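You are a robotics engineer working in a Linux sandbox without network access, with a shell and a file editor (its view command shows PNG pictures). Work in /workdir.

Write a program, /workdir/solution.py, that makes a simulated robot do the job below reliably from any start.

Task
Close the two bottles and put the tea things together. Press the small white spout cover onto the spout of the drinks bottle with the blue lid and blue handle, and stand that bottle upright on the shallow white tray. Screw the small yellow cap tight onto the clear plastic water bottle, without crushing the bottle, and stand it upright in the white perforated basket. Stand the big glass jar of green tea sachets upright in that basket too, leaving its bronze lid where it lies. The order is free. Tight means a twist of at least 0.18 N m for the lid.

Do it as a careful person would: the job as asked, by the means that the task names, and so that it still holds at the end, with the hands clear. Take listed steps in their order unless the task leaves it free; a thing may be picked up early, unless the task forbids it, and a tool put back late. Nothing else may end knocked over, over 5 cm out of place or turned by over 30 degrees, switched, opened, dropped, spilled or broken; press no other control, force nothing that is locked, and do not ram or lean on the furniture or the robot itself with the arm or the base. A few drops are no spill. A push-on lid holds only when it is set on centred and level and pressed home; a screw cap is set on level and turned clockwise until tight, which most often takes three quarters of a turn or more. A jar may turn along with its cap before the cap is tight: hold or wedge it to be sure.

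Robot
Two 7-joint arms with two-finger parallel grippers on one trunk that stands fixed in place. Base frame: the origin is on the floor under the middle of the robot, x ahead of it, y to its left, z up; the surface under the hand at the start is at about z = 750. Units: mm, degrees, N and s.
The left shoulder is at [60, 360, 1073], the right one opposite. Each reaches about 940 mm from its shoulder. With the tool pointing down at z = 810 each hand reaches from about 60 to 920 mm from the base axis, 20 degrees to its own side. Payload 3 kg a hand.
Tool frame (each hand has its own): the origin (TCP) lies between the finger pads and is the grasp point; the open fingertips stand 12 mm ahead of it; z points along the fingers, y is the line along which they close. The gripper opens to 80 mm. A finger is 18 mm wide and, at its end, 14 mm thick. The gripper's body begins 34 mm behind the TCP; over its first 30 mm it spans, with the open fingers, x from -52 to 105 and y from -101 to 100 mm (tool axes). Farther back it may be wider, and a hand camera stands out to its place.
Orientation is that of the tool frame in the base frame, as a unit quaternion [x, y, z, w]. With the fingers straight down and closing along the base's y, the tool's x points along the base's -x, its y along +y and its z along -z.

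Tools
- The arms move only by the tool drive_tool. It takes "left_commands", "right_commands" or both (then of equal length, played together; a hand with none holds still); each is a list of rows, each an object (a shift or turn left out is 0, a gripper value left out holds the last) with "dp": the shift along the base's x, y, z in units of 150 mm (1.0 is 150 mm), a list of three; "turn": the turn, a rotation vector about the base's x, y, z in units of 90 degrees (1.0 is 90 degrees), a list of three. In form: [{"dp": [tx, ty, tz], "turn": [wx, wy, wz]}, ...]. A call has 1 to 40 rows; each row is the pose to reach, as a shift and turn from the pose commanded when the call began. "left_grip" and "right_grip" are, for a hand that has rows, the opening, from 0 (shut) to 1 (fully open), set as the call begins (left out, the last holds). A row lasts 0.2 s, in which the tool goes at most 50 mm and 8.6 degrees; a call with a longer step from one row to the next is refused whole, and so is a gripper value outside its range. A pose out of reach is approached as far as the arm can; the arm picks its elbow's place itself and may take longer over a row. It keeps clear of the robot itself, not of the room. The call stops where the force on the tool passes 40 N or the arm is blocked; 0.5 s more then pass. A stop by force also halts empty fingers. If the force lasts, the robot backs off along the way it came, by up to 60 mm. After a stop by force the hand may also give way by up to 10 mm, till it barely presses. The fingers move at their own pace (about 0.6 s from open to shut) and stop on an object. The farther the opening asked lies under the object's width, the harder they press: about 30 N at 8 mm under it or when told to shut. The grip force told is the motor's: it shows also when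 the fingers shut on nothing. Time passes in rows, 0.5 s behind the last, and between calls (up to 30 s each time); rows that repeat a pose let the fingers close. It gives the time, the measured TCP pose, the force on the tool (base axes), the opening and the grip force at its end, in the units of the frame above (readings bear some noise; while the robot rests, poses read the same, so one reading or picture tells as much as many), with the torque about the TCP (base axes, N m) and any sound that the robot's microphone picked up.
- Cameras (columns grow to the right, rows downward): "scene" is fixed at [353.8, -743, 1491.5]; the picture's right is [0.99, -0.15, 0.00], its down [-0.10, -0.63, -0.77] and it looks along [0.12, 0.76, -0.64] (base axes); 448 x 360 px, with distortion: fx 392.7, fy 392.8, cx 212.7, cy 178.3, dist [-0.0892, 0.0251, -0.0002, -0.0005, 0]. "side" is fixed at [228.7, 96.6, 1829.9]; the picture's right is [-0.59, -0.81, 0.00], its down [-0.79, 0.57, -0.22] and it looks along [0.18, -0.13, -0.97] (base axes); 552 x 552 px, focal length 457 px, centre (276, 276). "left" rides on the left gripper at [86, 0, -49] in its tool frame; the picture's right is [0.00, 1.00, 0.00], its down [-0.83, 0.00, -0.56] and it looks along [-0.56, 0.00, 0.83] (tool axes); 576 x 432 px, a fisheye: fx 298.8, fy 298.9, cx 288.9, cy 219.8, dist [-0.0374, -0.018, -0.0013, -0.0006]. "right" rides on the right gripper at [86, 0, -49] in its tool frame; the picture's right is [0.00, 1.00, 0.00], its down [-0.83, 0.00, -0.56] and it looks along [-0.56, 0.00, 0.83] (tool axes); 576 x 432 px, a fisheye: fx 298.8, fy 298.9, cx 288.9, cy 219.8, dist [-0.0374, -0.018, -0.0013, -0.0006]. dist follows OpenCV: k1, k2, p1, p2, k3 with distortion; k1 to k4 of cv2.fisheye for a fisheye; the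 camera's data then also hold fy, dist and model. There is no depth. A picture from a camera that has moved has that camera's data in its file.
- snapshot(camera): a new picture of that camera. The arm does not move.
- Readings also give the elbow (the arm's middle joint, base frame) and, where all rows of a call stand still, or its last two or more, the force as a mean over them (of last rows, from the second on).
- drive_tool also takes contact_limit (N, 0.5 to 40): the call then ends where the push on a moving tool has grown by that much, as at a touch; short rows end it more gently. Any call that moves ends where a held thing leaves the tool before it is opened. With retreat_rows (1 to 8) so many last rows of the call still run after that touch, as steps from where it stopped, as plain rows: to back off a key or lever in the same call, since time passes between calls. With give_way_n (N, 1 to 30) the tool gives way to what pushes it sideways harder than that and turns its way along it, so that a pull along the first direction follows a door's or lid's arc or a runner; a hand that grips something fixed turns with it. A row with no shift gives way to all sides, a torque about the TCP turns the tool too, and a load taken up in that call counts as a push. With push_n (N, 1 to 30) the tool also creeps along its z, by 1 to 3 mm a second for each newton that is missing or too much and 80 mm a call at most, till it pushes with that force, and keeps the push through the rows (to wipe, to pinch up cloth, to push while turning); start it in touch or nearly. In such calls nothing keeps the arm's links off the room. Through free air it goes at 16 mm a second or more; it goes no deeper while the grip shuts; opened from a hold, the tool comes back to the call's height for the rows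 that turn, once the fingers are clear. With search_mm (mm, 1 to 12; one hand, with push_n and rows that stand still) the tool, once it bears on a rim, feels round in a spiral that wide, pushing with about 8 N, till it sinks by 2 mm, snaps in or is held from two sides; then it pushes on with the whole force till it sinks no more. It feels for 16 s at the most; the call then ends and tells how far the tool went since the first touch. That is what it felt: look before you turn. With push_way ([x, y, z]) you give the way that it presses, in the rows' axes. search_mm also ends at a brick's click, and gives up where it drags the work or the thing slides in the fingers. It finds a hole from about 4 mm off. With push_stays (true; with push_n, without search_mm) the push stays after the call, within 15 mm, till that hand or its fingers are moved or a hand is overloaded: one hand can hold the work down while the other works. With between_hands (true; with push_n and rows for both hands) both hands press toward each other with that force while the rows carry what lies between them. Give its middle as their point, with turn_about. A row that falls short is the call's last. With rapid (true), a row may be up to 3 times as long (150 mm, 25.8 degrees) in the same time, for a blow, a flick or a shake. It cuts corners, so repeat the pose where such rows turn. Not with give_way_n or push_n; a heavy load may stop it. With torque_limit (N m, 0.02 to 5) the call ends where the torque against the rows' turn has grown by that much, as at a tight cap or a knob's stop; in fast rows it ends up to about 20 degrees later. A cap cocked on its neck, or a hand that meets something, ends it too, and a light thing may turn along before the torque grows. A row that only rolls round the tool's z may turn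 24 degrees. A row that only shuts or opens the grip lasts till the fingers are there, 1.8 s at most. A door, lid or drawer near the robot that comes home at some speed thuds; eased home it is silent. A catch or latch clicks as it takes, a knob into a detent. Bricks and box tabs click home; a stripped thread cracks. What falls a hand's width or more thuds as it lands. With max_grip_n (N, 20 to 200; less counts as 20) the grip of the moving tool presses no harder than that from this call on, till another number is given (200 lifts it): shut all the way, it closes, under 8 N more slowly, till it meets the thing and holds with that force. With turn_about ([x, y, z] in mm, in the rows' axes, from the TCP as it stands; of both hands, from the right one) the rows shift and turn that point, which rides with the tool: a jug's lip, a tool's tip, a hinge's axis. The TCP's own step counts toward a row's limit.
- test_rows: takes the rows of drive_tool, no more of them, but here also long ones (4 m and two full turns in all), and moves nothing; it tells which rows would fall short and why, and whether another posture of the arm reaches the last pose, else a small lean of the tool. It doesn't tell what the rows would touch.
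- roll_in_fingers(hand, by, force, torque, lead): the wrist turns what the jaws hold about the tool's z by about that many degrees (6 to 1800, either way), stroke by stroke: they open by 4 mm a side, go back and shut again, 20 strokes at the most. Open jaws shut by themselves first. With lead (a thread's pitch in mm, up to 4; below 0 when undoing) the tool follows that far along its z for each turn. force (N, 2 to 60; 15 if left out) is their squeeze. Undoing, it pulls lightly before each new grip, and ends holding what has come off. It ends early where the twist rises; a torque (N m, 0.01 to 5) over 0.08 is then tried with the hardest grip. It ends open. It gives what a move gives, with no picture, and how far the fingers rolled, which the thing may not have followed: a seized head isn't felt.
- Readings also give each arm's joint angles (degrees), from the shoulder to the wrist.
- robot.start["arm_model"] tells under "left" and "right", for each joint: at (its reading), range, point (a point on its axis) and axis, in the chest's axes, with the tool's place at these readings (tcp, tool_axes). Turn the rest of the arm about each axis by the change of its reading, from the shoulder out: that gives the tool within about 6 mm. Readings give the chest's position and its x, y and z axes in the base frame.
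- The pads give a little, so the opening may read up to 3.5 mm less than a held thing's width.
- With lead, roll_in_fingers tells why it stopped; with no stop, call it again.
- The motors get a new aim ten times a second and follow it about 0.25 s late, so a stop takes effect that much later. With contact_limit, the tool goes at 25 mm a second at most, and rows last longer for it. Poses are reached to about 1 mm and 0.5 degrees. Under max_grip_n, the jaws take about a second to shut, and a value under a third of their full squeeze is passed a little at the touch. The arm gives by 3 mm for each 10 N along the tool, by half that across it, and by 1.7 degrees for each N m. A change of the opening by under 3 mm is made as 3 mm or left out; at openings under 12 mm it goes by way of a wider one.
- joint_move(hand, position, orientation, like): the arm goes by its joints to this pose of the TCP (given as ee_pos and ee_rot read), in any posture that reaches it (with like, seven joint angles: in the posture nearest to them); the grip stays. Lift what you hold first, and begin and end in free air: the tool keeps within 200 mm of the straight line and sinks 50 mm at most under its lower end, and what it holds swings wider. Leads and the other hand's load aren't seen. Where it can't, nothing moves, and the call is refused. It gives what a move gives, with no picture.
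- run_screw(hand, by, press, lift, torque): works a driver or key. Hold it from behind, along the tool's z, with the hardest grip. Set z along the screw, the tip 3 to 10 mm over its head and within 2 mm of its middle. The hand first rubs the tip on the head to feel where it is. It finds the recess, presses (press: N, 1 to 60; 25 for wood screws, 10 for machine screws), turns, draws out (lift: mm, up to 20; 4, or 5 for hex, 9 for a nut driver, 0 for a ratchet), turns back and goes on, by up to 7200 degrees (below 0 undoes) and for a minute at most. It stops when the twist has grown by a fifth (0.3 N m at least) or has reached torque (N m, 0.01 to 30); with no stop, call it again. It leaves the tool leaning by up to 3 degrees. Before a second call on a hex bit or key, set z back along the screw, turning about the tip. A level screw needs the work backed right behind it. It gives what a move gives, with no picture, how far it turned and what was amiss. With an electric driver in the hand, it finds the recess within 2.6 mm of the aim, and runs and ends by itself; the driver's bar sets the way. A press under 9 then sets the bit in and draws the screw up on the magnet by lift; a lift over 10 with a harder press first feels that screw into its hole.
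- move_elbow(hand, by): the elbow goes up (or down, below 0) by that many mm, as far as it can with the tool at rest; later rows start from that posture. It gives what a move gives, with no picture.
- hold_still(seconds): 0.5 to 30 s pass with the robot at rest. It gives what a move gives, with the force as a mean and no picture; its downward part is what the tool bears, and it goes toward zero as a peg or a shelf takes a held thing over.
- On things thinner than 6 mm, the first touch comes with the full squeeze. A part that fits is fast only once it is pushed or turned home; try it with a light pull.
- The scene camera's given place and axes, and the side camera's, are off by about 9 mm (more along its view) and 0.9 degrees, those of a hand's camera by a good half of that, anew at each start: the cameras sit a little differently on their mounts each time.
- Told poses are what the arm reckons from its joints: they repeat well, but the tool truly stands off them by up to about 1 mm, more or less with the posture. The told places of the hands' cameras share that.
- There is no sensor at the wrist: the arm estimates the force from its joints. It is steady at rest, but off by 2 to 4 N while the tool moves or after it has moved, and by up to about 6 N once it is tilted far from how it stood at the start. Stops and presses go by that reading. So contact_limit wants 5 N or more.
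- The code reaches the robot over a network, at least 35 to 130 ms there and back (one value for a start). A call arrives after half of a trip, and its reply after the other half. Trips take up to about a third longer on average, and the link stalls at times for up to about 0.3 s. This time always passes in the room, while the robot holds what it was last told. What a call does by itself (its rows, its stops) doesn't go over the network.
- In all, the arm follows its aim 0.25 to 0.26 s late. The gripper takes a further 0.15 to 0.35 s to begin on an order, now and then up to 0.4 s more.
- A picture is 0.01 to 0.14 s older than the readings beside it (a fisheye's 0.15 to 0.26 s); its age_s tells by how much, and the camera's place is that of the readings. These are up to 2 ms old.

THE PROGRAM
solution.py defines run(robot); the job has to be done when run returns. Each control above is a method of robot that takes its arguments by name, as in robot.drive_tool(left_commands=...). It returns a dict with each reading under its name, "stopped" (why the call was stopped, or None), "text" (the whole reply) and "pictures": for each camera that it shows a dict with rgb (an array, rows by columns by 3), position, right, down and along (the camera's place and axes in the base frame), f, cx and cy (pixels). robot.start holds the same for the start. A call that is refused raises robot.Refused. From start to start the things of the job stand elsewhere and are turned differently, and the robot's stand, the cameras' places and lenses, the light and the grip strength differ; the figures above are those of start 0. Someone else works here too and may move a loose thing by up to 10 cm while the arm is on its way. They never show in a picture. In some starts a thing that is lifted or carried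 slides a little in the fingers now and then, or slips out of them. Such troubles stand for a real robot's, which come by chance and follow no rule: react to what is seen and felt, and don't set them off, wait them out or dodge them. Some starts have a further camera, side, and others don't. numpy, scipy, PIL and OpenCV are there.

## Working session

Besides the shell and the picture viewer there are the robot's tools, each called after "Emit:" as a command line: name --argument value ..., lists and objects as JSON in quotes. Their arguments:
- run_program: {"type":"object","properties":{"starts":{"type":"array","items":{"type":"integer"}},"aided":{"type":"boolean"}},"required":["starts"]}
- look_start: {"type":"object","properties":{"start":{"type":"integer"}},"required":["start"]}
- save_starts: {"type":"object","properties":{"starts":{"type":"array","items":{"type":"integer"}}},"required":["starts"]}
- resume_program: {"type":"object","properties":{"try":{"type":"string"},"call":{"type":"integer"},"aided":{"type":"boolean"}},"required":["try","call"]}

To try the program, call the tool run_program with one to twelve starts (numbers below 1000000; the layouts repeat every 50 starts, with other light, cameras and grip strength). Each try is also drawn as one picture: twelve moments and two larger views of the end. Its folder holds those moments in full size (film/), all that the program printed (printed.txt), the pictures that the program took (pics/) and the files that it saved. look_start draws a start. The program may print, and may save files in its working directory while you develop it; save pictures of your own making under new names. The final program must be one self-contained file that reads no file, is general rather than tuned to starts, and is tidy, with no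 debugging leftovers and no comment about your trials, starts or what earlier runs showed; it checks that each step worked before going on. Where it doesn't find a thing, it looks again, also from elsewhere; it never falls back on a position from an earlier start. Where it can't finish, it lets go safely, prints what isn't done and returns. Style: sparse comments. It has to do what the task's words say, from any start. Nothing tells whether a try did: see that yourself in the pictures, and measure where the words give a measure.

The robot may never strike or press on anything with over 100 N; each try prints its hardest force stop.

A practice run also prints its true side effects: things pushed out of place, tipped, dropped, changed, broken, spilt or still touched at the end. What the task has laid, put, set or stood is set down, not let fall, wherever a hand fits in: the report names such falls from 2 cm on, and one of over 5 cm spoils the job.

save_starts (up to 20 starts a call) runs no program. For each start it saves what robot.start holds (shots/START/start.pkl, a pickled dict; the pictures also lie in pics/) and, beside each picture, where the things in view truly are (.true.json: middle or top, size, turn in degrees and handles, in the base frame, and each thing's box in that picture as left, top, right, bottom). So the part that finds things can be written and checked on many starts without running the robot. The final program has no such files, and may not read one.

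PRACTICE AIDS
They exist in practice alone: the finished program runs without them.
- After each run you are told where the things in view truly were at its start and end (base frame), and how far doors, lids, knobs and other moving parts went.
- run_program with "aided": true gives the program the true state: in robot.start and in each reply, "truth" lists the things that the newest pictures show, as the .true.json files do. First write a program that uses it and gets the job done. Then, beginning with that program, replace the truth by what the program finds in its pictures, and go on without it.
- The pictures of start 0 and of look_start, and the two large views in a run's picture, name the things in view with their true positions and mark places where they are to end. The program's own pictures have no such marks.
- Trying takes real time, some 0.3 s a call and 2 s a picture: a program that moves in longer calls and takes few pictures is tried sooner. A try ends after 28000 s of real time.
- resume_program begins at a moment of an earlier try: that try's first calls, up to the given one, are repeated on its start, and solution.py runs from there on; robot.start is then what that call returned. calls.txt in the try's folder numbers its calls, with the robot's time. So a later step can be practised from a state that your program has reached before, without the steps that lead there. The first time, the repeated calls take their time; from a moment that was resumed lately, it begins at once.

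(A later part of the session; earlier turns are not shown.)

```bash
cd /workdir && ls && ls src dev runs && cat src/10_geom.py
```

```text
dev
pics
runs
shots
solution.py
src
start0
view
dev:
base.py
cal.py
e1.py
e2.py
e3.py
e4.py
e5.py
e6.py
kin.py
meas.py
mont.py
off.py
prelude.py
summ.py
t1.py
vis0.py

runs:
003_start0
004_start17
004_start5
005_start0
006_start0
007_start0
008_start0

src:
10_geom.py
20_rig.py
"""Close the two bottles and put the tea things together. Units: mm, degrees, N.

A hand pose is [x, y, z, heading, lean]: the tool leans from straight down toward
its heading, so the line along which the fingers close always stays level.
"""
import cv2
import numpy as np
from scipy.optimize import least_squares, minimize
from scipy.spatial.transform import Rotation

TABLE = 750.0
HANDS = ("left", "right")
SIDE = {"left": 1, "right": -1}
OTHER = {"left": "right", "right": "left"}
UP = np.array([0.0, 0, 1, 0, 0])

# Upright things as stacks of (radius, height of the top).
ROUND = {
    "water": [(33, 145), (26, 170), (17, 216)],
    "jar": [(63, 162), (51, 175), (42, 200)],
    "blue": [(43, 172), (20, 194)],
    "cap": [(16, 13)],
    "cover": [(12, 31)],
}
# Open containers as (length, width, height of the rim, height of the floor).
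BOXES = {"basket": (287, 199, 81, 3), "tray": (170, 110, 22, 7)}
JAR_RIM = 39.0
RING_Z, MOUTH_Z = 199.5, 213.0
LID_Z, SPOUT_Z = 171.0, 193.0

# Room to leave for the clutter round the work area, from the table's near left corner:
# (x from, x to, y from, y to, height of the underside, height of the top).
CLUTTER = [
    (365, 900, -105, 300, 0, 155),
    (530, 900, -125, 300, 0, 290),
    (385, 900, -10, 300, 0, 545),
    (365, 740, -115, 300, 510, 565),
    (670, 900, -460, -125, 0, 125),
    (290, 900, -1300, -880, 0, 160),
    (300, 900, -1300, -880, 0, 420),
    (855, 1000, -1500, 500, 0, 1000),
]


class Setback(Exception):
    """A step didn't go as planned and has to be tried afresh."""


def unit(v):
    return v / np.linalg.norm(v, axis=-1, keepdims=True)


def heading(angle):
    a = np.radians(angle)
    return np.stack([np.cos(a), np.sin(a)], -1)


def turned(xy, angle):
    c, s = np.moveaxis(heading(angle), -1, 0)
    x, y = np.moveaxis(np.asarray(xy, float), -1, 0)
    return np.stack([c * x - s * y, s * x + c * y], -1)


def wrap(angle, period=360.0):
    return (angle + period / 2) % period - period / 2


def tool_axes(pose):
    ca, sa = np.moveaxis(heading(pose[..., 3]), -1, 0)
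    ct, st = np.moveaxis(heading(pose[..., 4]), -1, 0)
    rows = [[-ca * ct, -sa, ca * st], [-sa * ct, ca, sa * st], [-st, 0 * st, -ct]]
    return np.stack([np.stack(r, -1) for r in rows], -2)


def make_pose(xy, z, az, lean=0.0):
    xy = np.asarray(xy, float)
    return np.stack(np.broadcast_arrays(xy[..., 0], xy[..., 1], z, az, lean), -1).astype(float)


def mesh(*axes):
    return np.stack(np.meshgrid(*axes, indexing="ij"), -1).reshape(-1, len(axes)).astype(float)


def sample_path(points, step, turn):
    out = []
    for a, b in zip(points[:-1], points[1:]):
        n = max(1, int(np.ceil(max(np.linalg.norm((b - a)[:3]) / step, np.linalg.norm((b - a)[3:]) / turn))))
        out.extend(a + (b - a) * k / n for k in range(1, n + 1))
    return np.array(out)


# Balls (x, y, z, radius) that cover the hand, in the tool frame.
HAND_BALLS = np.array(
    [(0, y, z, r) for y in (-80, -40, 0, 40, 80) for z, r in ((-56, 25), (-86, 30))]
    + [(91, 0, -65, 21), (55, 0, -80, 12), (-40, 0, -60, 21), (0, 0, -132, 48)]
    + [(x, y, -135, 26) for x in (-20, 20) for y in (-70, 70)], float)


def finger_balls(gap):
    return np.array([(0, s * (gap / 2 + y), z, r) for s in (-1, 1) for y, z, r in ((7, 3, 10), (16, -21, 13))])


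def place_balls(poses, balls):
    return poses[..., None, :3] + np.einsum("...ij,bj->...bi", tool_axes(poses), balls[:, :3])


class Arm:
    """Kinematics of one arm and balls that cover its links."""

    def __init__(self, model, chest):
        self.rest = np.radians(model["at"])
        self.low, self.high = np.radians(model["range"]).T
        self.points = np.array(model["point"], float) + chest
        self.axes = unit(np.array(model["axis"], float))
        self.tcp = np.array(model["tcp"], float) + chest
        self.tool = Rotation.from_matrix(np.array(model["tool_axes"]).T).as_matrix()
        self.cross = np.cross(np.eye(3), self.axes[:, None])
        shoulder, _, upper, elbow, wrist = self.points[:5]
        hinge, inward = (a * np.sign(-a[1] * shoulder[1]) for a in self.axes[[3, 5]])
        fore = self.axes[4] * np.sign(self.axes[4] @ (wrist - elbow))
        balls = [(2, shoulder + (upper - shoulder) * k, 66) for k in (0.3, 0.55, 0.8)]
        balls += [(3, elbow + hinge * k, 62) for k in (-55, 0, 55)]
        balls += [(4, wrist - fore * k + inward * s, r) for k, s, r in
                  ((300, 0, 62), (240, 0, 62), (180, 45, 52), (125, 88, 36), (70, 88, 38), (0, 70, 60))]
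        balls += [(5, wrist, 58)]
        balls += [(5, self.tcp - self.tool[:, 2] * k, r) for k, r in ((255, 50), (215, 54), (170, 48))]
        balls += [(6, self.tcp + self.tool @ b[:3], b[3]) for b in HAND_BALLS]
        self.link, self.centres, self.radii = (np.array(c) for c in zip(*balls))

    def frames(self, q):
        d = (q - self.rest)[..., None, None]
        joint = np.eye(3) + np.sin(d) * self.cross + (1 - np.cos(d)) * (self.cross @ self.cross)
        rot, shift = np.empty(joint.shape), np.empty(joint.shape[:-1])
        r, t = np.eye(3), np.zeros(3)
        for i, p in enumerate(self.points):
            j = joint[..., i, :, :]
            t = t + (r @ (p - j @ p)[..., None])[..., 0]
            r = r @ j
            rot[..., i, :, :], shift[..., i, :] = r, t
        return rot, shift

    def balls(self, q):
        rot, shift = self.frames(q)
        return (rot[..., self.link, :, :] @ self.centres[..., None])[..., 0] + shift[..., self.link, :]

    def solve(self, poses, q, rounds=12):
        """Joint angles near q for each pose, and how far each falls short."""
        goal = tool_axes(poses)
        q = np.array(np.broadcast_to(q, (len(poses), 7)))
        for k in range(rounds + 1):
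            rot, shift = self.frames(q)
            tcp = rot[:, 6] @ self.tcp + shift[:, 6]
            twist = Rotation.from_matrix(goal @ (rot[:, 6] @ self.tool).transpose(0, 2, 1)).as_rotvec()
            error = np.c_[poses[:, :3] - tcp, 300 * twist]
            short = np.linalg.norm(error, axis=1)
            if k == rounds or short.max() < 0.5:
                return q, short
            axes = (rot @ self.axes[..., None])[..., 0]
            points = (rot @ self.points[..., None])[..., 0] + shift
            jac = np.concatenate([np.cross(axes, tcp[:, None] - points), 300 * axes], 2)
            eased = jac * np.clip(np.minimum(q - self.low, self.high - q) / 0.25, 0.05, 1)[..., None]
            error *= np.minimum(1, 120 / (short + 1e-9))[:, None]
            step = eased @ np.linalg.solve(jac.transpose(0, 2, 1) @ eased + 400 * np.eye(6), error[..., None])
            q = np.clip(q + step[..., 0], self.low, self.high)

    def strain(self, q):
        """0 for an easy posture, 1 at full stretch or at a joint's end."""
        spare = np.degrees(np.minimum(q - self.low, self.high - q)).min(-1)
        return np.maximum(np.clip((60 - np.degrees(q[..., 3])) / 28, 0, 2), np.clip((24 - spare) / 20, 0, 2))


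class Thing:
    """Where something stands; `grip` is the point it is taken by, from its axis."""

    def __init__(self, name, xy, yaw=0.0, foot=TABLE, grip=(0.0, 0.0)):
        self.name, self.yaw, self.foot = name, float(yaw), float(foot)
        self.xy, self.grip = np.array(xy, float), np.array(grip, float)

    def columns(self):
        """Upright cylinders (x, y, radius, top) round the thing."""
        out = [(*self.xy, r, self.foot + h) for r, h in ROUND[self.name]]
        if self.name == "blue":
            out.append((*(self.xy + 64 * heading(self.yaw)), 22, self.foot + 155))
        return out

    def local(self, xy):
        return turned(np.asarray(xy) - self.xy, -self.yaw)


class Solids:
    """Upright rounded boxes: (x, y, yaw, half length, half width, rounding, bottom, top)."""

    def __init__(self, rows):
        rows = np.array(rows, float).reshape(-1, 8)
        self.x, self.y, yaw, self.hx, self.hy, self.rounding, self.bottom, self.top = rows.T
        self.cos, self.sin = heading(yaw).T

    def plan_distance(self, xy):
        dx, dy = xy[..., :1] - self.x, xy[..., 1:2] - self.y
        u = np.abs(self.cos * dx + self.sin * dy) - self.hx
        v = np.abs(self.cos * dy - self.sin * dx) - self.hy
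        return np.hypot(np.maximum(u, 0), np.maximum(v, 0)) + np.minimum(np.maximum(u, v), 0) - self.rounding

    def gap(self, centres, radii):
        """Least distance from each set of balls to the solids."""
        d = self.plan_distance(centres)
        h = np.maximum(centres[..., 2:] - self.top, self.bottom - centres[..., 2:])
        dist = np.hypot(np.maximum(d, 0), np.maximum(h, 0)) + np.minimum(np.maximum(d, h), 0)
        return (dist.min(-1) - radii).min(-1)


class World:
    """What is known of the table and the things on it."""

    def __init__(self):
        self.things = {}
        self.corner = None
        self.litter = []

    def solids(self, without=(), extra=()):
        rows = []
        for t in [t for t in self.things.values() if t.name not in without] + list(extra):
            if t.name in BOXES:
                length, width, height, _ = BOXES[t.name]
                rows.append((*t.xy, t.yaw, length / 2 - 15, width / 2 - 15, 15, 0, TABLE + height))
            else:
                rows += [(x, y, 0, 0, 0, r, 0, top) for x, y, r, top in t.columns()]
        if self.corner is not None:
            cx, cy = self.corner
            rows += [(cx + (x0 + x1) / 2, cy + (y0 + y1) / 2, 0, (x1 - x0) / 2, (y1 - y0) / 2, 0,
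                      TABLE + z0, TABLE + z1) for x0, x1, y0, y1, z0, z1 in CLUTTER]
        return Solids(rows + self.litter + [(0, 0, 0, 0, 0, 0, -1, 0)])

    def free_spots(self, radius, without=(), step=25):
        """Places on the bare table with room for a thing of this radius, and the room to spare."""
        cx, cy = self.corner
        spots = mesh(np.arange(cx + radius + 50, cx + 650, step), np.arange(cy - 850, cy - radius - 50, step))
        spare = self.solids(without).plan_distance(spots).min(-1) - radius
        return spots[spare > 20], spare[spare > 20]
```

```bash
cd /workdir && cat src/20_rig.py && cat dev/prelude.py && cat dev/e6.py
```

```text
class Rig:
    """Moves the arms, keeping them clear of the known things and of each other."""

    MARGIN = 10.0

    def __init__(self, robot, world):
        self.robot, self.world = robot, world
        self.state = robot.start
        chest = np.array(robot.start["chest position"], float)
        self.arms = {h: Arm(robot.start["arm_model"][h], chest) for h in HANDS}
        self.az = {h: 0.0 for h in HANDS}
        self.home = {h: make_pose((430, 250 * SIDE[h]), 1130, 0) for h in HANDS}
        self.parked = {h: make_pose((320, 430 * SIDE[h]), 1150, 0) for h in HANDS}
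        self.home_q = {h: self.follow(h, [self.home[h]])[0][-1] for h in HANDS}

    def pose(self, hand):
        axes = Rotation.from_quat(self.state[hand + "_ee_rot"]).as_matrix()
        az = np.degrees(np.arctan2(-axes[0, 1], axes[1, 1]))
        lean = np.degrees(np.arctan2(-axes[2, 0], -axes[2, 2]))
        return np.r_[self.state[hand + "_ee_pos"], self.az[hand] + wrap(az - self.az[hand]), lean]

    def joints(self, hand):
        return np.radians(self.state[hand + "_joint angles"])

    def gap(self, hand):
        return self.state[hand + "_finger_gap"]

    def force(self, hand):
        return np.array(self.state[hand + "_wrist_force"], float)

    def call(self, control, **args):
        self.state = getattr(self.robot, control)(**args)
        for hand in HANDS:
            self.az[hand] = self.pose(hand)[3]
        return self.state

    def drive(self, hand, poses, gap=None, **options):
        """Play the poses as rows; returns why it stopped, or None."""
        poses = np.asarray(poses, float)
        while len(poses):
            now = self.pose(hand)
            n = min(40, np.argmax(np.r_[np.abs(poses[:, 3] - now[3]), 999] > 150))
            back = Rotation.from_quat(self.state[hand + "_ee_rot"]).inv()
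            turns = (Rotation.from_matrix(tool_axes(poses[:n])) * back).as_rotvec(degrees=True)
            rows = [{"dp": ((p[:3] - now[:3]) / 150).tolist(), "turn": (t / 90).tolist()}
                    for p, t in zip(poses, turns)]
            args = {hand + "_commands": rows}
            if gap is not None:
                args[hand + "_grip"] = float(np.clip(gap / 80, 0, 1))
            stopped = self.call("drive_tool", **args, **options)["stopped"]
            if stopped:
                return stopped
            poses = poses[n:]
        return None

    def stay(self, hand, rows, gap=None, **options):
        args = {} if gap is None else {hand + "_grip": float(np.clip(gap / 80, 0, 1))}
        return self.call("drive_tool", **{hand + "_commands": [{"dp": [0, 0, 0]}] * rows}, **args, **options)

    def grip(self, hand, gap, **options):
        self.stay(hand, 5, gap, **options)
        return self.gap(hand)

    def move(self, hand, points, gap=None, step=40.0, turn=7.5, within=2.0):
        """Go through the points in free air, and make up what the last one is missed by."""
        points = list(np.atleast_2d(points))
        for _ in range(4):
            path = sample_path([self.pose(hand)] + points, step, turn)
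            stopped = self.drive(hand, np.r_[path, path[-1:]], gap)
            if stopped:
                raise Setback(f"the {hand} arm was stopped on its way: {stopped}")
            points = points[-1:]
            miss = self.pose(hand) - points[0]
            if np.linalg.norm(miss[:3]) < within and np.abs(miss[3:]).max() < 1.0:
                return
        if np.linalg.norm(miss[:3]) > 6 or np.abs(miss[3:]).max() > 3:
            raise Setback(f"the {hand} arm fell short")

    def feel(self, hand, goal, limit=7.0, step=5.0):
        """Move slowly; True if something was touched before the goal."""
        path = sample_path([self.pose(hand), goal], step, 4)
        return bool(self.drive(hand, path, contact_limit=limit))

    def follow(self, hand, points, start=None, q=None):
        """The postures that the arm would pass through, the poses, and whether all are in reach."""
        arm = self.arms[hand]
        path = sample_path([self.pose(hand) if start is None else start] + list(points), 30, 10)
        q, out, ok = self.joints(hand) if q is None else q, [], True
        for pose in path:
            q, short = arm.solve(pose[None], q)
            out.append(q[0])
            ok = ok and short[0] < 2 and arm.strain(q[0]) < 1
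            if not ok:
                break
        return np.array(out), path[:len(out)], ok

    def postures(self, hand, poses):
        """The posture for each pose as reached from home, and its strain."""
        arm, q, home = self.arms[hand], self.home_q[hand], self.home[hand]
        for k in np.linspace(0.125, 1, 8):
            between = home + (poses - home) * [k, k, k, min(1, 1.5 * k), k * k]
            q, short = arm.solve(between, q, 3 if k < 1 else 10)
        return q, np.where(short < 2, arm.strain(q), 9.0)

    def clearance(self, hand, q, poses, gap, target=None, solids=None, other=None):
        """Room round the arm in each posture; the fingers may come near the target."""
        arm, mate = self.arms[hand], self.arms[OTHER[hand]]
        balls, fingers = arm.balls(q), finger_balls(gap)
        solids = solids or self.world.solids([target])
        room = np.minimum(solids.gap(balls, arm.radii), (balls[..., 2] - arm.radii).min(-1) - TABLE + 4)
        room = np.minimum(room, solids.gap(place_balls(poses, fingers), fingers[:, 3]) + 4)
        if target in self.world.things:
            own = Solids([(x, y, 0, 0, 0, r, 0, top) for x, y, r, top in self.world.things[target].columns()])
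            room = np.minimum(room, own.gap(balls, arm.radii) + 12)
        theirs = mate.balls(self.joints(OTHER[hand]) if other is None else other)
        between = np.linalg.norm(balls[..., None, :] - theirs, axis=-1) - arm.radii[:, None] - mate.radii
        return np.minimum(room, between.min((-1, -2)) - 5)

    def rate(self, hand, poses, gap, rise=60.0, **context):
        """Cost of working at each pose and coming at it from above; inf where that can't be done."""
        arm = self.arms[hand]
        q, strain = self.postures(hand, poses)
        cost = np.full(len(poses), np.inf)
        ok = np.flatnonzero(strain < 0.9)
        if len(ok):
            q, poses, strain = q[ok], poses[ok], strain[ok]
            room = self.clearance(hand, q, poses, gap, **context)
            for k in (0.5, 1):
                q, short = arm.solve(poses + UP * rise * k, q)
                strain = np.maximum(strain, np.where(short < 2, arm.strain(q), 9))
                room = np.minimum(room, self.clearance(hand, q, poses + UP * rise * k, gap, **context))
            cost[ok] = np.where((strain < 0.9) & (room > self.MARGIN),
                                3 * strain ** 2 + 3 * np.clip(1 - (room - self.MARGIN) / 30, 0, 1) ** 2, np.inf)
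        return cost

    def routes(self, hand, start, goal):
        yield [goal]
        home = self.home[hand]
        for z in (max(start[2], goal[2]), 1020, 1070, 1130):
            a, b = (np.r_[p[:2], max(z, p[2]), p[3:]] for p in (start, goal))
            yield [a, b, goal]
            if z > 1050:
                for x, y in ((home[0], home[1]), (540, 100 * SIDE[hand])):
                    yield [a, make_pose((x, y), z, (a[3] + b[3]) / 2), b, goal]
                    yield [a, make_pose((x, y), z, a[3]), make_pose((x, y), z, b[3]), b, goal]
        for rise in (30, 70):
            a, b = (p + np.r_[-rise * tool_axes(p)[:, 2], 0, 0] + UP * rise for p in (start, goal))
            for xy in (home[:2], (540, 100 * SIDE[hand])):
                yield [start + UP * rise, a, make_pose(xy, 1100, a[3]), make_pose(xy, 1100, b[3]), b, goal + UP * rise, goal]

    def travel(self, hand, goal, gap=None, target=None, within=2.0):
        """Go to the goal by the first route that is clear, or failing that the clearest."""
        start, width = self.pose(hand), max(self.gap(hand), gap or 0)
        here = self.clearance(hand, self.joints(hand), start, width, target)
        best = (0.0, None)
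        for route in self.routes(hand, start, goal):
            q, path, ok = self.follow(hand, route)
            if not ok:
                continue
            room = self.clearance(hand, q, path, width, target)
            away = [np.linalg.norm((path - p) * [1, 1, 1, 2, 2], axis=1) for p in (start, goal)]
            wanted = np.minimum(30, np.minimum(here - 2 + away[0] / 5, max(room[-1], self.MARGIN) - 3 + away[1] / 5))
            score = 20 + (room - wanted).min() if (room > min(here - 2, 4)).all() else 0
            if score > best[0]:
                best = (score, route)
            if score >= 20:
                break
        if best[1] is None:
            raise Setback(f"no clear way for the {hand} hand")
        self.move(hand, best[1], gap, within=within)

    def park(self, hand):
        if np.abs(self.pose(hand) - self.parked[hand]).max() > 10:
            self.travel(hand, self.parked[hand])

    def carry_route(self, hand, name, start, goal, q=None):
        """A low way for the held thing from start to goal, round tall things and over flat ones."""
        thing, solids = self.world.things[name], self.world.solids([name])
        columns = np.array(thing.columns())[[0, -1] if name == "blue" else [0]]
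        offsets = turned(columns[:, :2] - start[:2], -start[3])
        span = goal[:2] - start[:2]
        side = np.array([-span[1], span[0]]) / (np.linalg.norm(span) + 1e-9)
        bends = mesh(np.arange(-240, 241, 40), np.arange(-240, 241, 40))
        vias = [start[:2] + span * k + bends[:, i:i + 1] * side for i, k in enumerate((0.2, 0.8))]
        t = np.linspace(0, 1, 41)
        weights = np.stack([np.interp(t, [0, 0.27, 0.73, 1], row) for row in np.eye(4)], 1)
        xy = np.einsum("tk,kni->nti", weights, np.array(np.broadcast_arrays(start[:2], *vias, goal[:2])))
        az = start[3] + (goal[3] - start[3]) * np.clip(t * 1.4 - 0.2, 0, 1)
        stride = np.linalg.norm(np.diff(xy, axis=1), axis=-1)
        along = np.c_[np.zeros(len(xy)), stride.cumsum(1)]

        beside = np.min([solids.plan_distance(xy + turned(o, az)) - c[2] for o, c in zip(offsets, columns)], 0)
        height = solids.top - TABLE
        low = height < 100
        lift = np.where((beside < 18) & low, height + 17, 18).max(-1)
        lift = (lift[:, None, :] - 1.2 * np.maximum(np.abs(along[..., None] - along[:, None]) - 15, 0)).max(-1)
        poses = make_pose(xy, start[2] - (thing.foot - TABLE) + lift, az, start[4])
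        room = np.minimum(beside[..., ~low].min(-1), solids.gap(place_balls(poses, HAND_BALLS), HAND_BALLS[:, 3]))
        cost = (stride * (1 + lift[:, 1:] / 40 + 12 * np.clip(1 - room[:, 1:] / 40, 0, 1) ** 2)).sum(1)
        least = np.minimum(12, np.minimum(room[:, :1], room[:, -1:]) - 1.5)
        cost[(room < least).any(1)] = np.inf
        for k in np.argsort(cost)[:12]:
            if not np.isfinite(cost[k]):
                break
            qs, path, ok = self.follow(hand, poses[k, ::4], start, q)
            if ok and self.clearance(hand, qs, path, 30, solids=solids).min() > 6:
                return poses[k], cost[k]
        return None, np.inf

    def glide(self, hand, poses, speed=22.0):
        """Follow the poses smoothly, speeding up and slowing down gently."""
        poses = np.r_[[self.pose(hand)], poses]
        along = np.r_[0, np.linalg.norm(np.diff(poses, axis=0) * [1, 1, 1, 4, 4], axis=1).cumsum()]
        marks, v = [0.0], 0.0
        while marks[-1] < along[-1]:
            v = min(speed, v + 4, np.sqrt(8 * (along[-1] - marks[-1])) + 1)
            marks.append(min(marks[-1] + v, along[-1]))
        return self.drive(hand, np.stack([np.interp(marks[1:] + marks[-1:], along, c) for c in poses.T], 1))


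import pickle as _pk, time as _time, builtins as _b, traceback as _tb
np.set_printoptions(precision=1, suppress=True, linewidth=200)
_LOG = None
def note(*a):
    global _LOG
    if _LOG is None: _LOG = open('log.txt', 'w')
    _b.print(f'[{Rec.n}|{Rec.t:.0f}]', *[round(x, 2) if isinstance(x, float) else x for x in a], file=_LOG, flush=True)
class Rec:
    n = 0; t = 0; truth = {}; k = 0; tag = ''
    def __init__(s, r):
        s.r = r; s.start = r.start; s.Refused = r.Refused; s.last = r.start; s.eat(r.start)
    def eat(s, r):
        if 'left_ee_pos' in r: s.last = r; Rec.t = r['t']
        for x in r.get('truth') or []:
            o = Rec.truth.get(x['name']); Rec.truth[x['name']] = x
    def __getattr__(s, name):
        f = getattr(s.r, name)
        def g(**kw):
            r = f(**kw)
            if name != 'test_rows': Rec.n += 1
            s.eat(r)
            if name == 'snapshot':
                c = kw['camera']; d = dict(r['pictures'][c]); d.pop('rgb')
                d.update(cam=c, truth=r.get('truth'), n=Rec.n, tag=Rec.tag, state={k: v for k, v in s.last.items() if k.startswith(('left_', 'right_'))})
                d['png'] = cv2.imencode('.png', r['pictures'][c]['rgb'][..., ::-1])[1]
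                _pk.dump(d, open(f'v{Rec.n:03d}_{c}_{Rec.tag}.pkl', 'wb')); Rec.tag = ''
            return r
        return g
def st(rig, h, tag=''):
    L = rig.state
    note(tag, h, rig.pose(h), 'F', L[h+'_wrist_force'], 'M', L[h+'_moment'], 'gap', L[h+'_finger_gap'], 'gf', L[h+'_grasp_force'], 'q', np.round(L[h+'_joint angles']).astype(int), (L.get('stopped') or '')[:70])
NAMES = {'water': 'water bottle', 'jar': 'big glass jar', 'blue': 'blue drinks bottle', 'cap': 'lid', 'cover': 'white spout cover', 'basket': 'white basket', 'tray': 'shallow white tray'}
def tr(*names):
    for n in names:
        t = Rec.truth.get(NAMES.get(n, n))
        if t: note('    T', n, t.get('centre', t.get('top')), 'yaw', t['yaw'], 'tilt', t.get('tilt'), t.get('foot_top_z'))
def true_thing(n, T=None):
    t = (T or Rec.truth).get(NAMES[n])
    if not t: return None
    xy = np.array(t.get('centre', t.get('top'))[:2]); foot = t.get('foot_top_z', [750])[0]
    if n == 'blue':
        return Thing(n, xy - 21 * heading(t['yaw']), t['yaw'], foot, turned([2.7, -7.3], t['yaw']))
    return Thing(n, xy, t['yaw'], foot)
def run(robot):
    robot=Rec(robot); w=World(); w.corner=np.array([240,445.]); rig=Rig(robot,w)
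    snap=lambda c: robot.snapshot(camera=c)
    for n in NAMES:
        t=true_thing(n)
        if t: w.things[n]=t
    w.things['cap']=Thing('cap',[580,150]); w.things['cover']=Thing('cover',[540,40])
    def best(h,xy,z,gap,target,leans=(0,),**kw):
        c=mesh(np.arange(-210,100,15)*SIDE[h],leans); P=make_pose(xy,z,c[:,0],c[:,1]); cost=rig.rate(h,P,gap,target=target,**kw)+abs(c[:,1])/15+abs(c[:,0]+30*SIDE[h])/150
        note('best',P[cost.argmin()],cost.min(),np.isfinite(cost).sum()); return P[cost.argmin()]
    rig.park('left'); h='right'
    g=best(h,[540,40],775,44,'cover'); rig.travel(h,g+UP*70,44); snap(h); rig.feel(h,g); st(rig,h,'down'); snap(h)
    rig.grip(h,0); st(rig,h,'shut'); snap(h); rig.move(h,g+UP*60); w.things.pop('cover')
    b=w.things['blue']; g=make_pose(b.xy+b.grip,943+25,g[3]); note(g)
    rig.travel(h,g+UP*60); snap(h); rig.move(h,g+UP*8,within=0.6); snap(h); tr('cover')
    rig.feel(h,g-UP*30,5); st(rig,h,'touch'); snap(h); tr('cover','blue bottle lid')
    for f in(8,15,22,30):
        r=rig.stay(h,8,push_n=f); st(rig,h,f'push{f}'); tr('cover','blue bottle lid'); note(r['text'].split('\n')[-1])
    snap(h); rig.grip(h,44); st(rig,h,'open'); rig.move(h,g+UP*60); snap(h); tr('cover')
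    rig.park(h); h='left'; W=np.array([480,200.])
    g=best(h,w.things['water'].xy,957,56,'water',leans=np.arange(-40,41,10)); rig.travel(h,g+UP*60,56); snap(h); rig.feel(h,g); rig.grip(h,0); st(rig,h,'shut')
    e=np.r_[W,g[2:]]; P,c=rig.carry_route(h,'water',g,e); note(P[::8],c); rig.glide(h,P); st(rig,h,'carried'); tr('water'); rig.feel(h,e-UP*3,6); st(rig,h,'set'); rig.grip(h,56); rig.move(h,e+UP*60); snap(h); tr('water')
    w.things['water']=true_thing('water'); W=w.things['water'].xy
    g=best(h,[580,150],764,52,'cap'); rig.travel(h,g+UP*70,52); snap(h); rig.feel(h,g); snap(h); rig.grip(h,0); st(rig,h,'shut'); snap(h); rig.move(h,g+UP*60); w.things.pop('cap'); rig.park(h)
    h='right'; az=np.arange(60,130,10); P=make_pose(W-5*heading(az),870,az,80); note(rig.rate(h,P,80,solids=w.solids(['water'])))
    g=P[3]; back=np.r_[-45*heading(g[3]),0,0,0]
    rig.travel(h,g+back+UP*120,80); st(rig,h,'hover'); note(np.degrees(rig.postures(h,(g+back+UP*120)[None])[0])); rig.move(h,g+back); snap(h); rig.feel(h,g); st(rig,h,'at'); snap(h)
    rig.grip(h,0,max_grip_n=20); st(rig,h,'hold'); snap('side'); tr('water'); snap('scene')
```

```bash
cd /workdir && cat dev/off.py dev/vis0.py dev/cal.py dev/mont.py dev/summ.py
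```

```text
import sys,os,glob,pickle,json
src=''.join(open(f).read() for f in sorted(glob.glob('/workdir/src/*.py')))+open('/workdir/dev/prelude.py').read()
exec(compile(src,'all','exec'))
def note(*a): print(*[round(x,2) if isinstance(x,float) else x for x in a])
from mont import mont
class Fake:
    Refused=RuntimeError
    def __init__(s,n): s.start=pickle.load(open(f'/workdir/shots/{n}/start.pkl','rb'))
def rd(f):
    d=pickle.load(open(f,'rb'))
    if 'png' in d: d['rgb']=cv2.imdecode(d['png'],1)[...,::-1].copy()
    return d
import numpy as np, cv2, pickle, glob
from scipy.spatial.transform import Rotation as Rot
from scipy.optimize import least_squares
np.set_printoptions(precision=2,suppress=True,linewidth=160)
class V:
    def __init__(s,d,corr=None):
        s.d=d; s.rgb=d['rgb']; s.cam=d['cam']
        s.R0=np.array([d['right'],d['down'],d['along']],float).T
        u,_,vt=np.linalg.svd(s.R0); s.R0=u@vt
        s.p0=np.array(d['position'],float)
        s.f=np.array([d['f'],d.get('fy',d['f'])]); s.c=np.array([d['cx'],d['cy']]); s.k=np.array(d['dist'])
        s.set(np.zeros(6) if corr is None else corr)
    def set(s,c):
        s.p=s.p0+s.R0@c[:3]; s.R=s.R0@Rot.from_rotvec(c[3:6],degrees=True).as_matrix()
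    def proj(s,P):
        q=(np.asarray(P,float)-s.p)@s.R
        r=np.hypot(q[...,0],q[...,1])+1e-9; t=np.arctan2(r,q[...,2]); t2=t*t;k=s.k
        td=t*(1+t2*(k[0]+t2*(k[1]+t2*(k[2]+t2*k[3]))))
        return q[...,:2]*(td/r)[...,None]*s.f+s.c
    def cray(s,uv):
        m=(np.asarray(uv,float)-s.c)/s.f; td=np.hypot(m[...,0],m[...,1])+1e-9; t=td.copy();k=s.k
        for _ in range(8):
            t2=t*t; t=td/(1+t2*(k[0]+t2*(k[1]+t2*(k[2]+t2*k[3]))))
        return np.concatenate([m*(np.sin(t)/td)[...,None],np.cos(t)[...,None]],-1)
    def ray(s,uv): return s.cray(uv)@s.R.T
    def onz(s,uv,z):
        r=s.ray(uv); return s.p+r*((z-s.p[2])/r[...,2])[...,None]
    def ortho(s,c,z,half,res):
        g=np.arange(-half,half+1e-6,res); X,Y=np.meshgrid(c[0]+g,c[1]-g)
        uv=s.proj(np.stack([X,Y,np.full_like(X,z)],-1)).astype(np.float32)
        return cv2.remap(s.rgb,uv[...,0],uv[...,1],cv2.INTER_CUBIC)
    def plane(s,o,a,b,ra,rb,res):
        A,B=np.meshgrid(np.arange(ra[0],ra[1],res),np.arange(rb[1],rb[0],-res))
        uv=s.proj(np.array(o)+A[...,None]*np.array(a)+B[...,None]*np.array(b)).astype(np.float32)
        return cv2.remap(s.rgb,uv[...,0],uv[...,1],cv2.INTER_CUBIC)
def load(run,cam=None):
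    vs=[V(pickle.load(open(f,'rb'))) for f in sorted(glob.glob(run+'/v*.pkl')) if cam is None or '_'+cam+'_' in f]
    return vs
def feats(v):
    g=cv2.cvtColor(v.rgb,cv2.COLOR_RGB2GRAY)
    m=np.zeros_like(g); cv2.circle(m,(int(v.c[0]),int(v.c[1])),280,255,-1)
    m[300:,60:200]=0; m[300:,380:520]=0; m[400:]=0
    sift=cv2.SIFT_create(contrastThreshold=0.012,enable_precise_upscale=True)
    k,d=sift.detectAndCompute(g,m)
    d=np.sqrt(d/d.sum(1,keepdims=True))
    v.uv=np.array([x.pt for x in k]); v.des=d; v.sz=np.array([x.size for x in k])
def calib(vs,verbose=True,off=0):
    for v in vs: v.set(np.zeros(6)); feats(v)
    M=[]
    for i,a in enumerate(vs):
        for j,b in enumerate(vs):
            if j<=i: continue
            base=b.p-a.p
            if np.linalg.norm(base)<15: continue
            D=2-2*a.des@b.des.T
            nn=D.argmin(1); back=D.argmin(0); ds=np.partition(D,1,axis=1)
            ok=(back[nn]==np.arange(len(nn)))&(ds[:,0]<0.7*ds[:,1])
            ia=np.nonzero(ok)[0]; ib=nn[ia]
            for x,y in zip(ia,ib): M.append((i,j,*a.cray(a.uv[x]+off),*b.cray(b.uv[y]+off),max(a.sz[x],b.sz[y])))
    M=np.array(M); I=M[:,0].astype(int); J=M[:,1].astype(int)
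    R0=np.array([v.R0 for v in vs]); P0=np.array([v.p0 for v in vs])
    def res(c):
        R=R0@Rot.from_rotvec(c[3:6],degrees=True).as_matrix(); P=P0+R0@c[:3]
        a=np.einsum('nij,nj->ni',R[I],M[:,2:5]); b=np.einsum('nij,nj->ni',R[J],M[:,5:8]); t=P[J]-P[I]
        na=np.cross(t,a); nb=np.cross(t,b)
        return 299*np.sum(na*b,1)/np.sqrt((na**2).sum(1)+(nb**2).sum(1))
    c=np.zeros(6); w=1/np.maximum(1,M[:,8]/3)
    for sc in (4,2,1,0.5,0.4):
        k=np.abs(res(c))<sc*4
        r=least_squares(lambda c:np.r_[(res(c)*w)[k]/sc,c[:3]/5,c[3:]/0.5],c,loss='cauchy'); c=r.x
    e=res(c); cov=np.linalg.inv(r.jac.T@r.jac)
    if verbose: print(len(M),'inl',(abs(e)<1).sum(),'med',np.median(abs(e[k])).round(2),'c',c,'sd',np.sqrt(np.diag(cov)))
    for v in vs: v.set(c)
    return c
from vis0 import *
import time
RES=1.5; X0,X1,Y0,Y1=180,1000,-560,560; TZ=750.
gx=np.arange(X0,X1,RES); gy=np.arange(Y0,Y1,RES)
GRID=np.stack([*np.meshgrid(gx,gy),np.full((len(gy),len(gx)),TZ)],-1)
def clear_mask(v):
    m=np.zeros(v.rgb.shape[:2],np.uint8); cv2.circle(m,(int(v.c[0]),int(v.c[1])),285,1,-1)
    for s in(1,-1):
        cv2.fillPoly(m,[np.int32([(289+s*x,y) for x,y in[(95,300),(175,300),(235,400),(235,440),(135,440),(95,380)]])],0)
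    m[415:]=0; m[:2]=0
    cv2.fillPoly(m,[np.int32([(0,355),(170,420),(0,440)]),np.int32([(576,355),(406,420),(576,440)])],0)
    return m
def grain(v):
    uv=v.proj(GRID).astype(np.float32)
    g=np.log(v.rgb.astype(np.float32).mean(2)+8)
    o=cv2.remap(g,uv[...,0],uv[...,1],cv2.INTER_CUBIC)
    ok=cv2.remap(clear_mask(v),uv[...,0],uv[...,1],cv2.INTER_NEAREST)>0
    d=GRID-v.p; dist=np.linalg.norm(d,axis=-1); ok&=dist*dist/-d[...,2]<1100
    o=cv2.GaussianBlur(o,(0,0),1.0)-cv2.GaussianBlur(o,(0,0),4)
    return np.tanh(o/0.03),ok
def matches(vs,search,H=14,stride=28):
    G=[grain(v) for v in vs]; out=[]
    k=np.ones((2*H+1,2*H+1),np.uint8)
    oks=[cv2.erode(g[1].astype(np.uint8),k)>0 for g in G]
    S=H+search
    for r in range(S,len(gy)-S,stride):
        for c in range(S,len(gx)-S,stride):
            ids=[i for i in range(len(vs)) if oks[i][r,c]]
            for n,i in enumerate(ids[:-1]):
                t=G[i][0][r-H:r+H+1,c-H:c+H+1]
                for j in ids[n+1:]:
                    m=cv2.matchTemplate(G[j][0][r-S:r+S+1,c-S:c+S+1],t,cv2.TM_CCOEFF_NORMED)
                    _,pk,_,(x,y)=cv2.minMaxLoc(m)
                    if pk<0.7 or not(0<x<2*search and 0<y<2*search): continue
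                    q=m[y-1:y+2,x-1:x+2].astype(float)
                    hxy=(q[0,0]+q[2,2]-q[0,2]-q[2,0])/4
                    Hs=-np.array([[q[1,0]+q[1,2]-2*pk,hxy],[hxy,q[0,1]+q[2,1]-2*pk]])
                    w,U=np.linalg.eigh(Hs)
                    if w[0]<=1e-4: continue
                    d=np.linalg.solve(Hs,[(q[1,2]-q[1,0])/2,(q[2,1]-q[0,1])/2])
                    if abs(d).max()>1.5: continue
                    P=GRID[r,c]; Q=P+np.r_[(np.array([x,y])+d-search)*RES,0]
                    W=(U*np.sqrt(w/(1.02-pk))).T
                    out.append((i,j,*vs[i].cray(vs[i].proj(P)),*vs[j].cray(vs[j].proj(Q)),*W.ravel()))
    return np.array(out)
def calibrate(vs,verbose=True,freez=False,perview=False):
    cams=sorted({v.cam for v in vs}); K=np.array([cams.index(v.cam) for v in vs]); nc=len(cams)
    R0=np.array([v.R0 for v in vs]); P0=np.array([v.p0 for v in vs])
    x=np.zeros(6*nc+1); sig=np.r_[np.tile([4,4,4,.4,.4,.4],nc),5 if freez else 0.01]
    for search,scales in((14,(6,3,1.5)),(4,(1,0.6))):
        t=time.time(); M=matches(vs,search); I=M[:,0].astype(int); J=M[:,1].astype(int); W=M[:,8:].reshape(-1,2,2)
        def res(x):
            c=x[:-1].reshape(-1,6)[K]
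            R=R0@Rot.from_rotvec(c[:,3:],degrees=True).as_matrix(); P=P0+np.einsum('nij,nj->ni',R0,c[:,:3])
            def hit(k,r):
                r=np.einsum('nij,nj->ni',R[k],r); return P[k,:2]+r[:,:2]*((TZ+x[-1]-P[k,2])/r[:,2])[:,None]
            return np.einsum('nij,nj->ni',W,hit(I,M[:,2:5])-hit(J,M[:,5:8])).ravel()
        for sc in scales:
            r=least_squares(lambda x:np.r_[res(x)/sc,x/sig*0.5],x,loss='cauchy',x_scale=sig,ftol=1e-4); x=r.x
        for v,k in zip(vs,K): v.set(x[6*k:6*k+6])
        e=abs(res(x)).reshape(-1,2).max(1)
        if verbose: print(cams,len(M),'inl',(e<1).sum(),'med %.2f'%np.median(e),x,'%.1fs'%(time.time()-t))
    return x
def yellow(v):
    f=v.rgb.astype(np.float32); return (f[...,0]-f[...,2])/(f[...,0]+f[...,2]+20)
def blobxy(v,c,z,half=30):
    o=v.ortho(c,z,half,0.5).astype(np.float32); y=(o[...,0]-o[...,2])/(o[...,0]+o[...,2]+20)
    lo=np.median(y); hi=y[55:66,55:66].mean()
    w=np.clip((y-lo)/(hi-lo)*3-1,0,1); g=np.arange(-half,half+1e-6,0.5)
    return np.array([(w.sum(0)*g).sum(),-(w.sum(1)*g).sum()])/w.sum()
if __name__=='__main__':
  for run,cap in(('runs/004_start17',(730,200)),('runs/004_start5',(530,200))):
    for cam in('left','right',None):
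        vs=load(run,cam); calibrate(vs)
        print(' cap',*[blobxy(v,cap,756.5).round(1) for v in vs if abs(v.proj([*cap,756])-v.c).max()<200])
    calibrate(vs,freez=True)
import sys,cv2,numpy as np,os
def mont(files,out,cols=3,scale=1.0,labels=None):
    ims=[]
    for i,f in enumerate(files):
        im=cv2.imread(f) if isinstance(f,str) else f
        if im is None: im=np.zeros((100,100,3),np.uint8)
        im=cv2.resize(im,None,fx=scale,fy=scale,interpolation=cv2.INTER_CUBIC if scale>1 else cv2.INTER_AREA)
        l=labels[i] if labels else (f[-28:] if isinstance(f,str) else '')
        cv2.putText(im,l,(3,14),0,0.45,(0,255,255),1)
        ims.append(im)
    h=max(i.shape[0] for i in ims);w=max(i.shape[1] for i in ims)
    rows=(len(ims)+cols-1)//cols
    M=np.zeros((rows*h,cols*w,3),np.uint8)
    for k,i in enumerate(ims):
        r,c=divmod(k,cols);M[r*h:r*h+i.shape[0],c*w:c*w+i.shape[1]]=i
    cv2.imwrite(out,M)
if __name__=='__main__':
    mont(sys.argv[4:],sys.argv[1],int(sys.argv[2]),float(sys.argv[3]))
import json,glob,pickle,sys,os
import numpy as np
for s in sorted(int(x) for x in os.listdir('shots')):
    d=pickle.load(open(f'shots/{s}/start.pkl','rb'))
    T={}
    for f in glob.glob(f'shots/{s}/pics/*.true.json'):
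        for t in json.load(open(f))['things']:
            T[t['name']]=t
    def g(n):
        t=T.get(n)
        if not t: return n+':--'
        return f"{n.split()[-1][:4]}:{[int(x) for x in t.get('centre',t.get('top'))]}/{int(t.get('yaw',0))}"
    print(s,[k[:2] for k in d if k in('scene','side','left','right')],'L',d['left_ee_pos'],'R',d['right_ee_pos'],d['chest position'])
    print('    ',' '.join(g(n) for n in ['blue bottle lid','water bottle','big glass jar','shallow white tray','white plastic basket','game controller','big parcel']))
    if s==0: names=set(T)
    ex=set(T)-names
    if ex: print('     extra',[ (n,T[n].get('centre'),T[n].get('size')) for n in ex])
```

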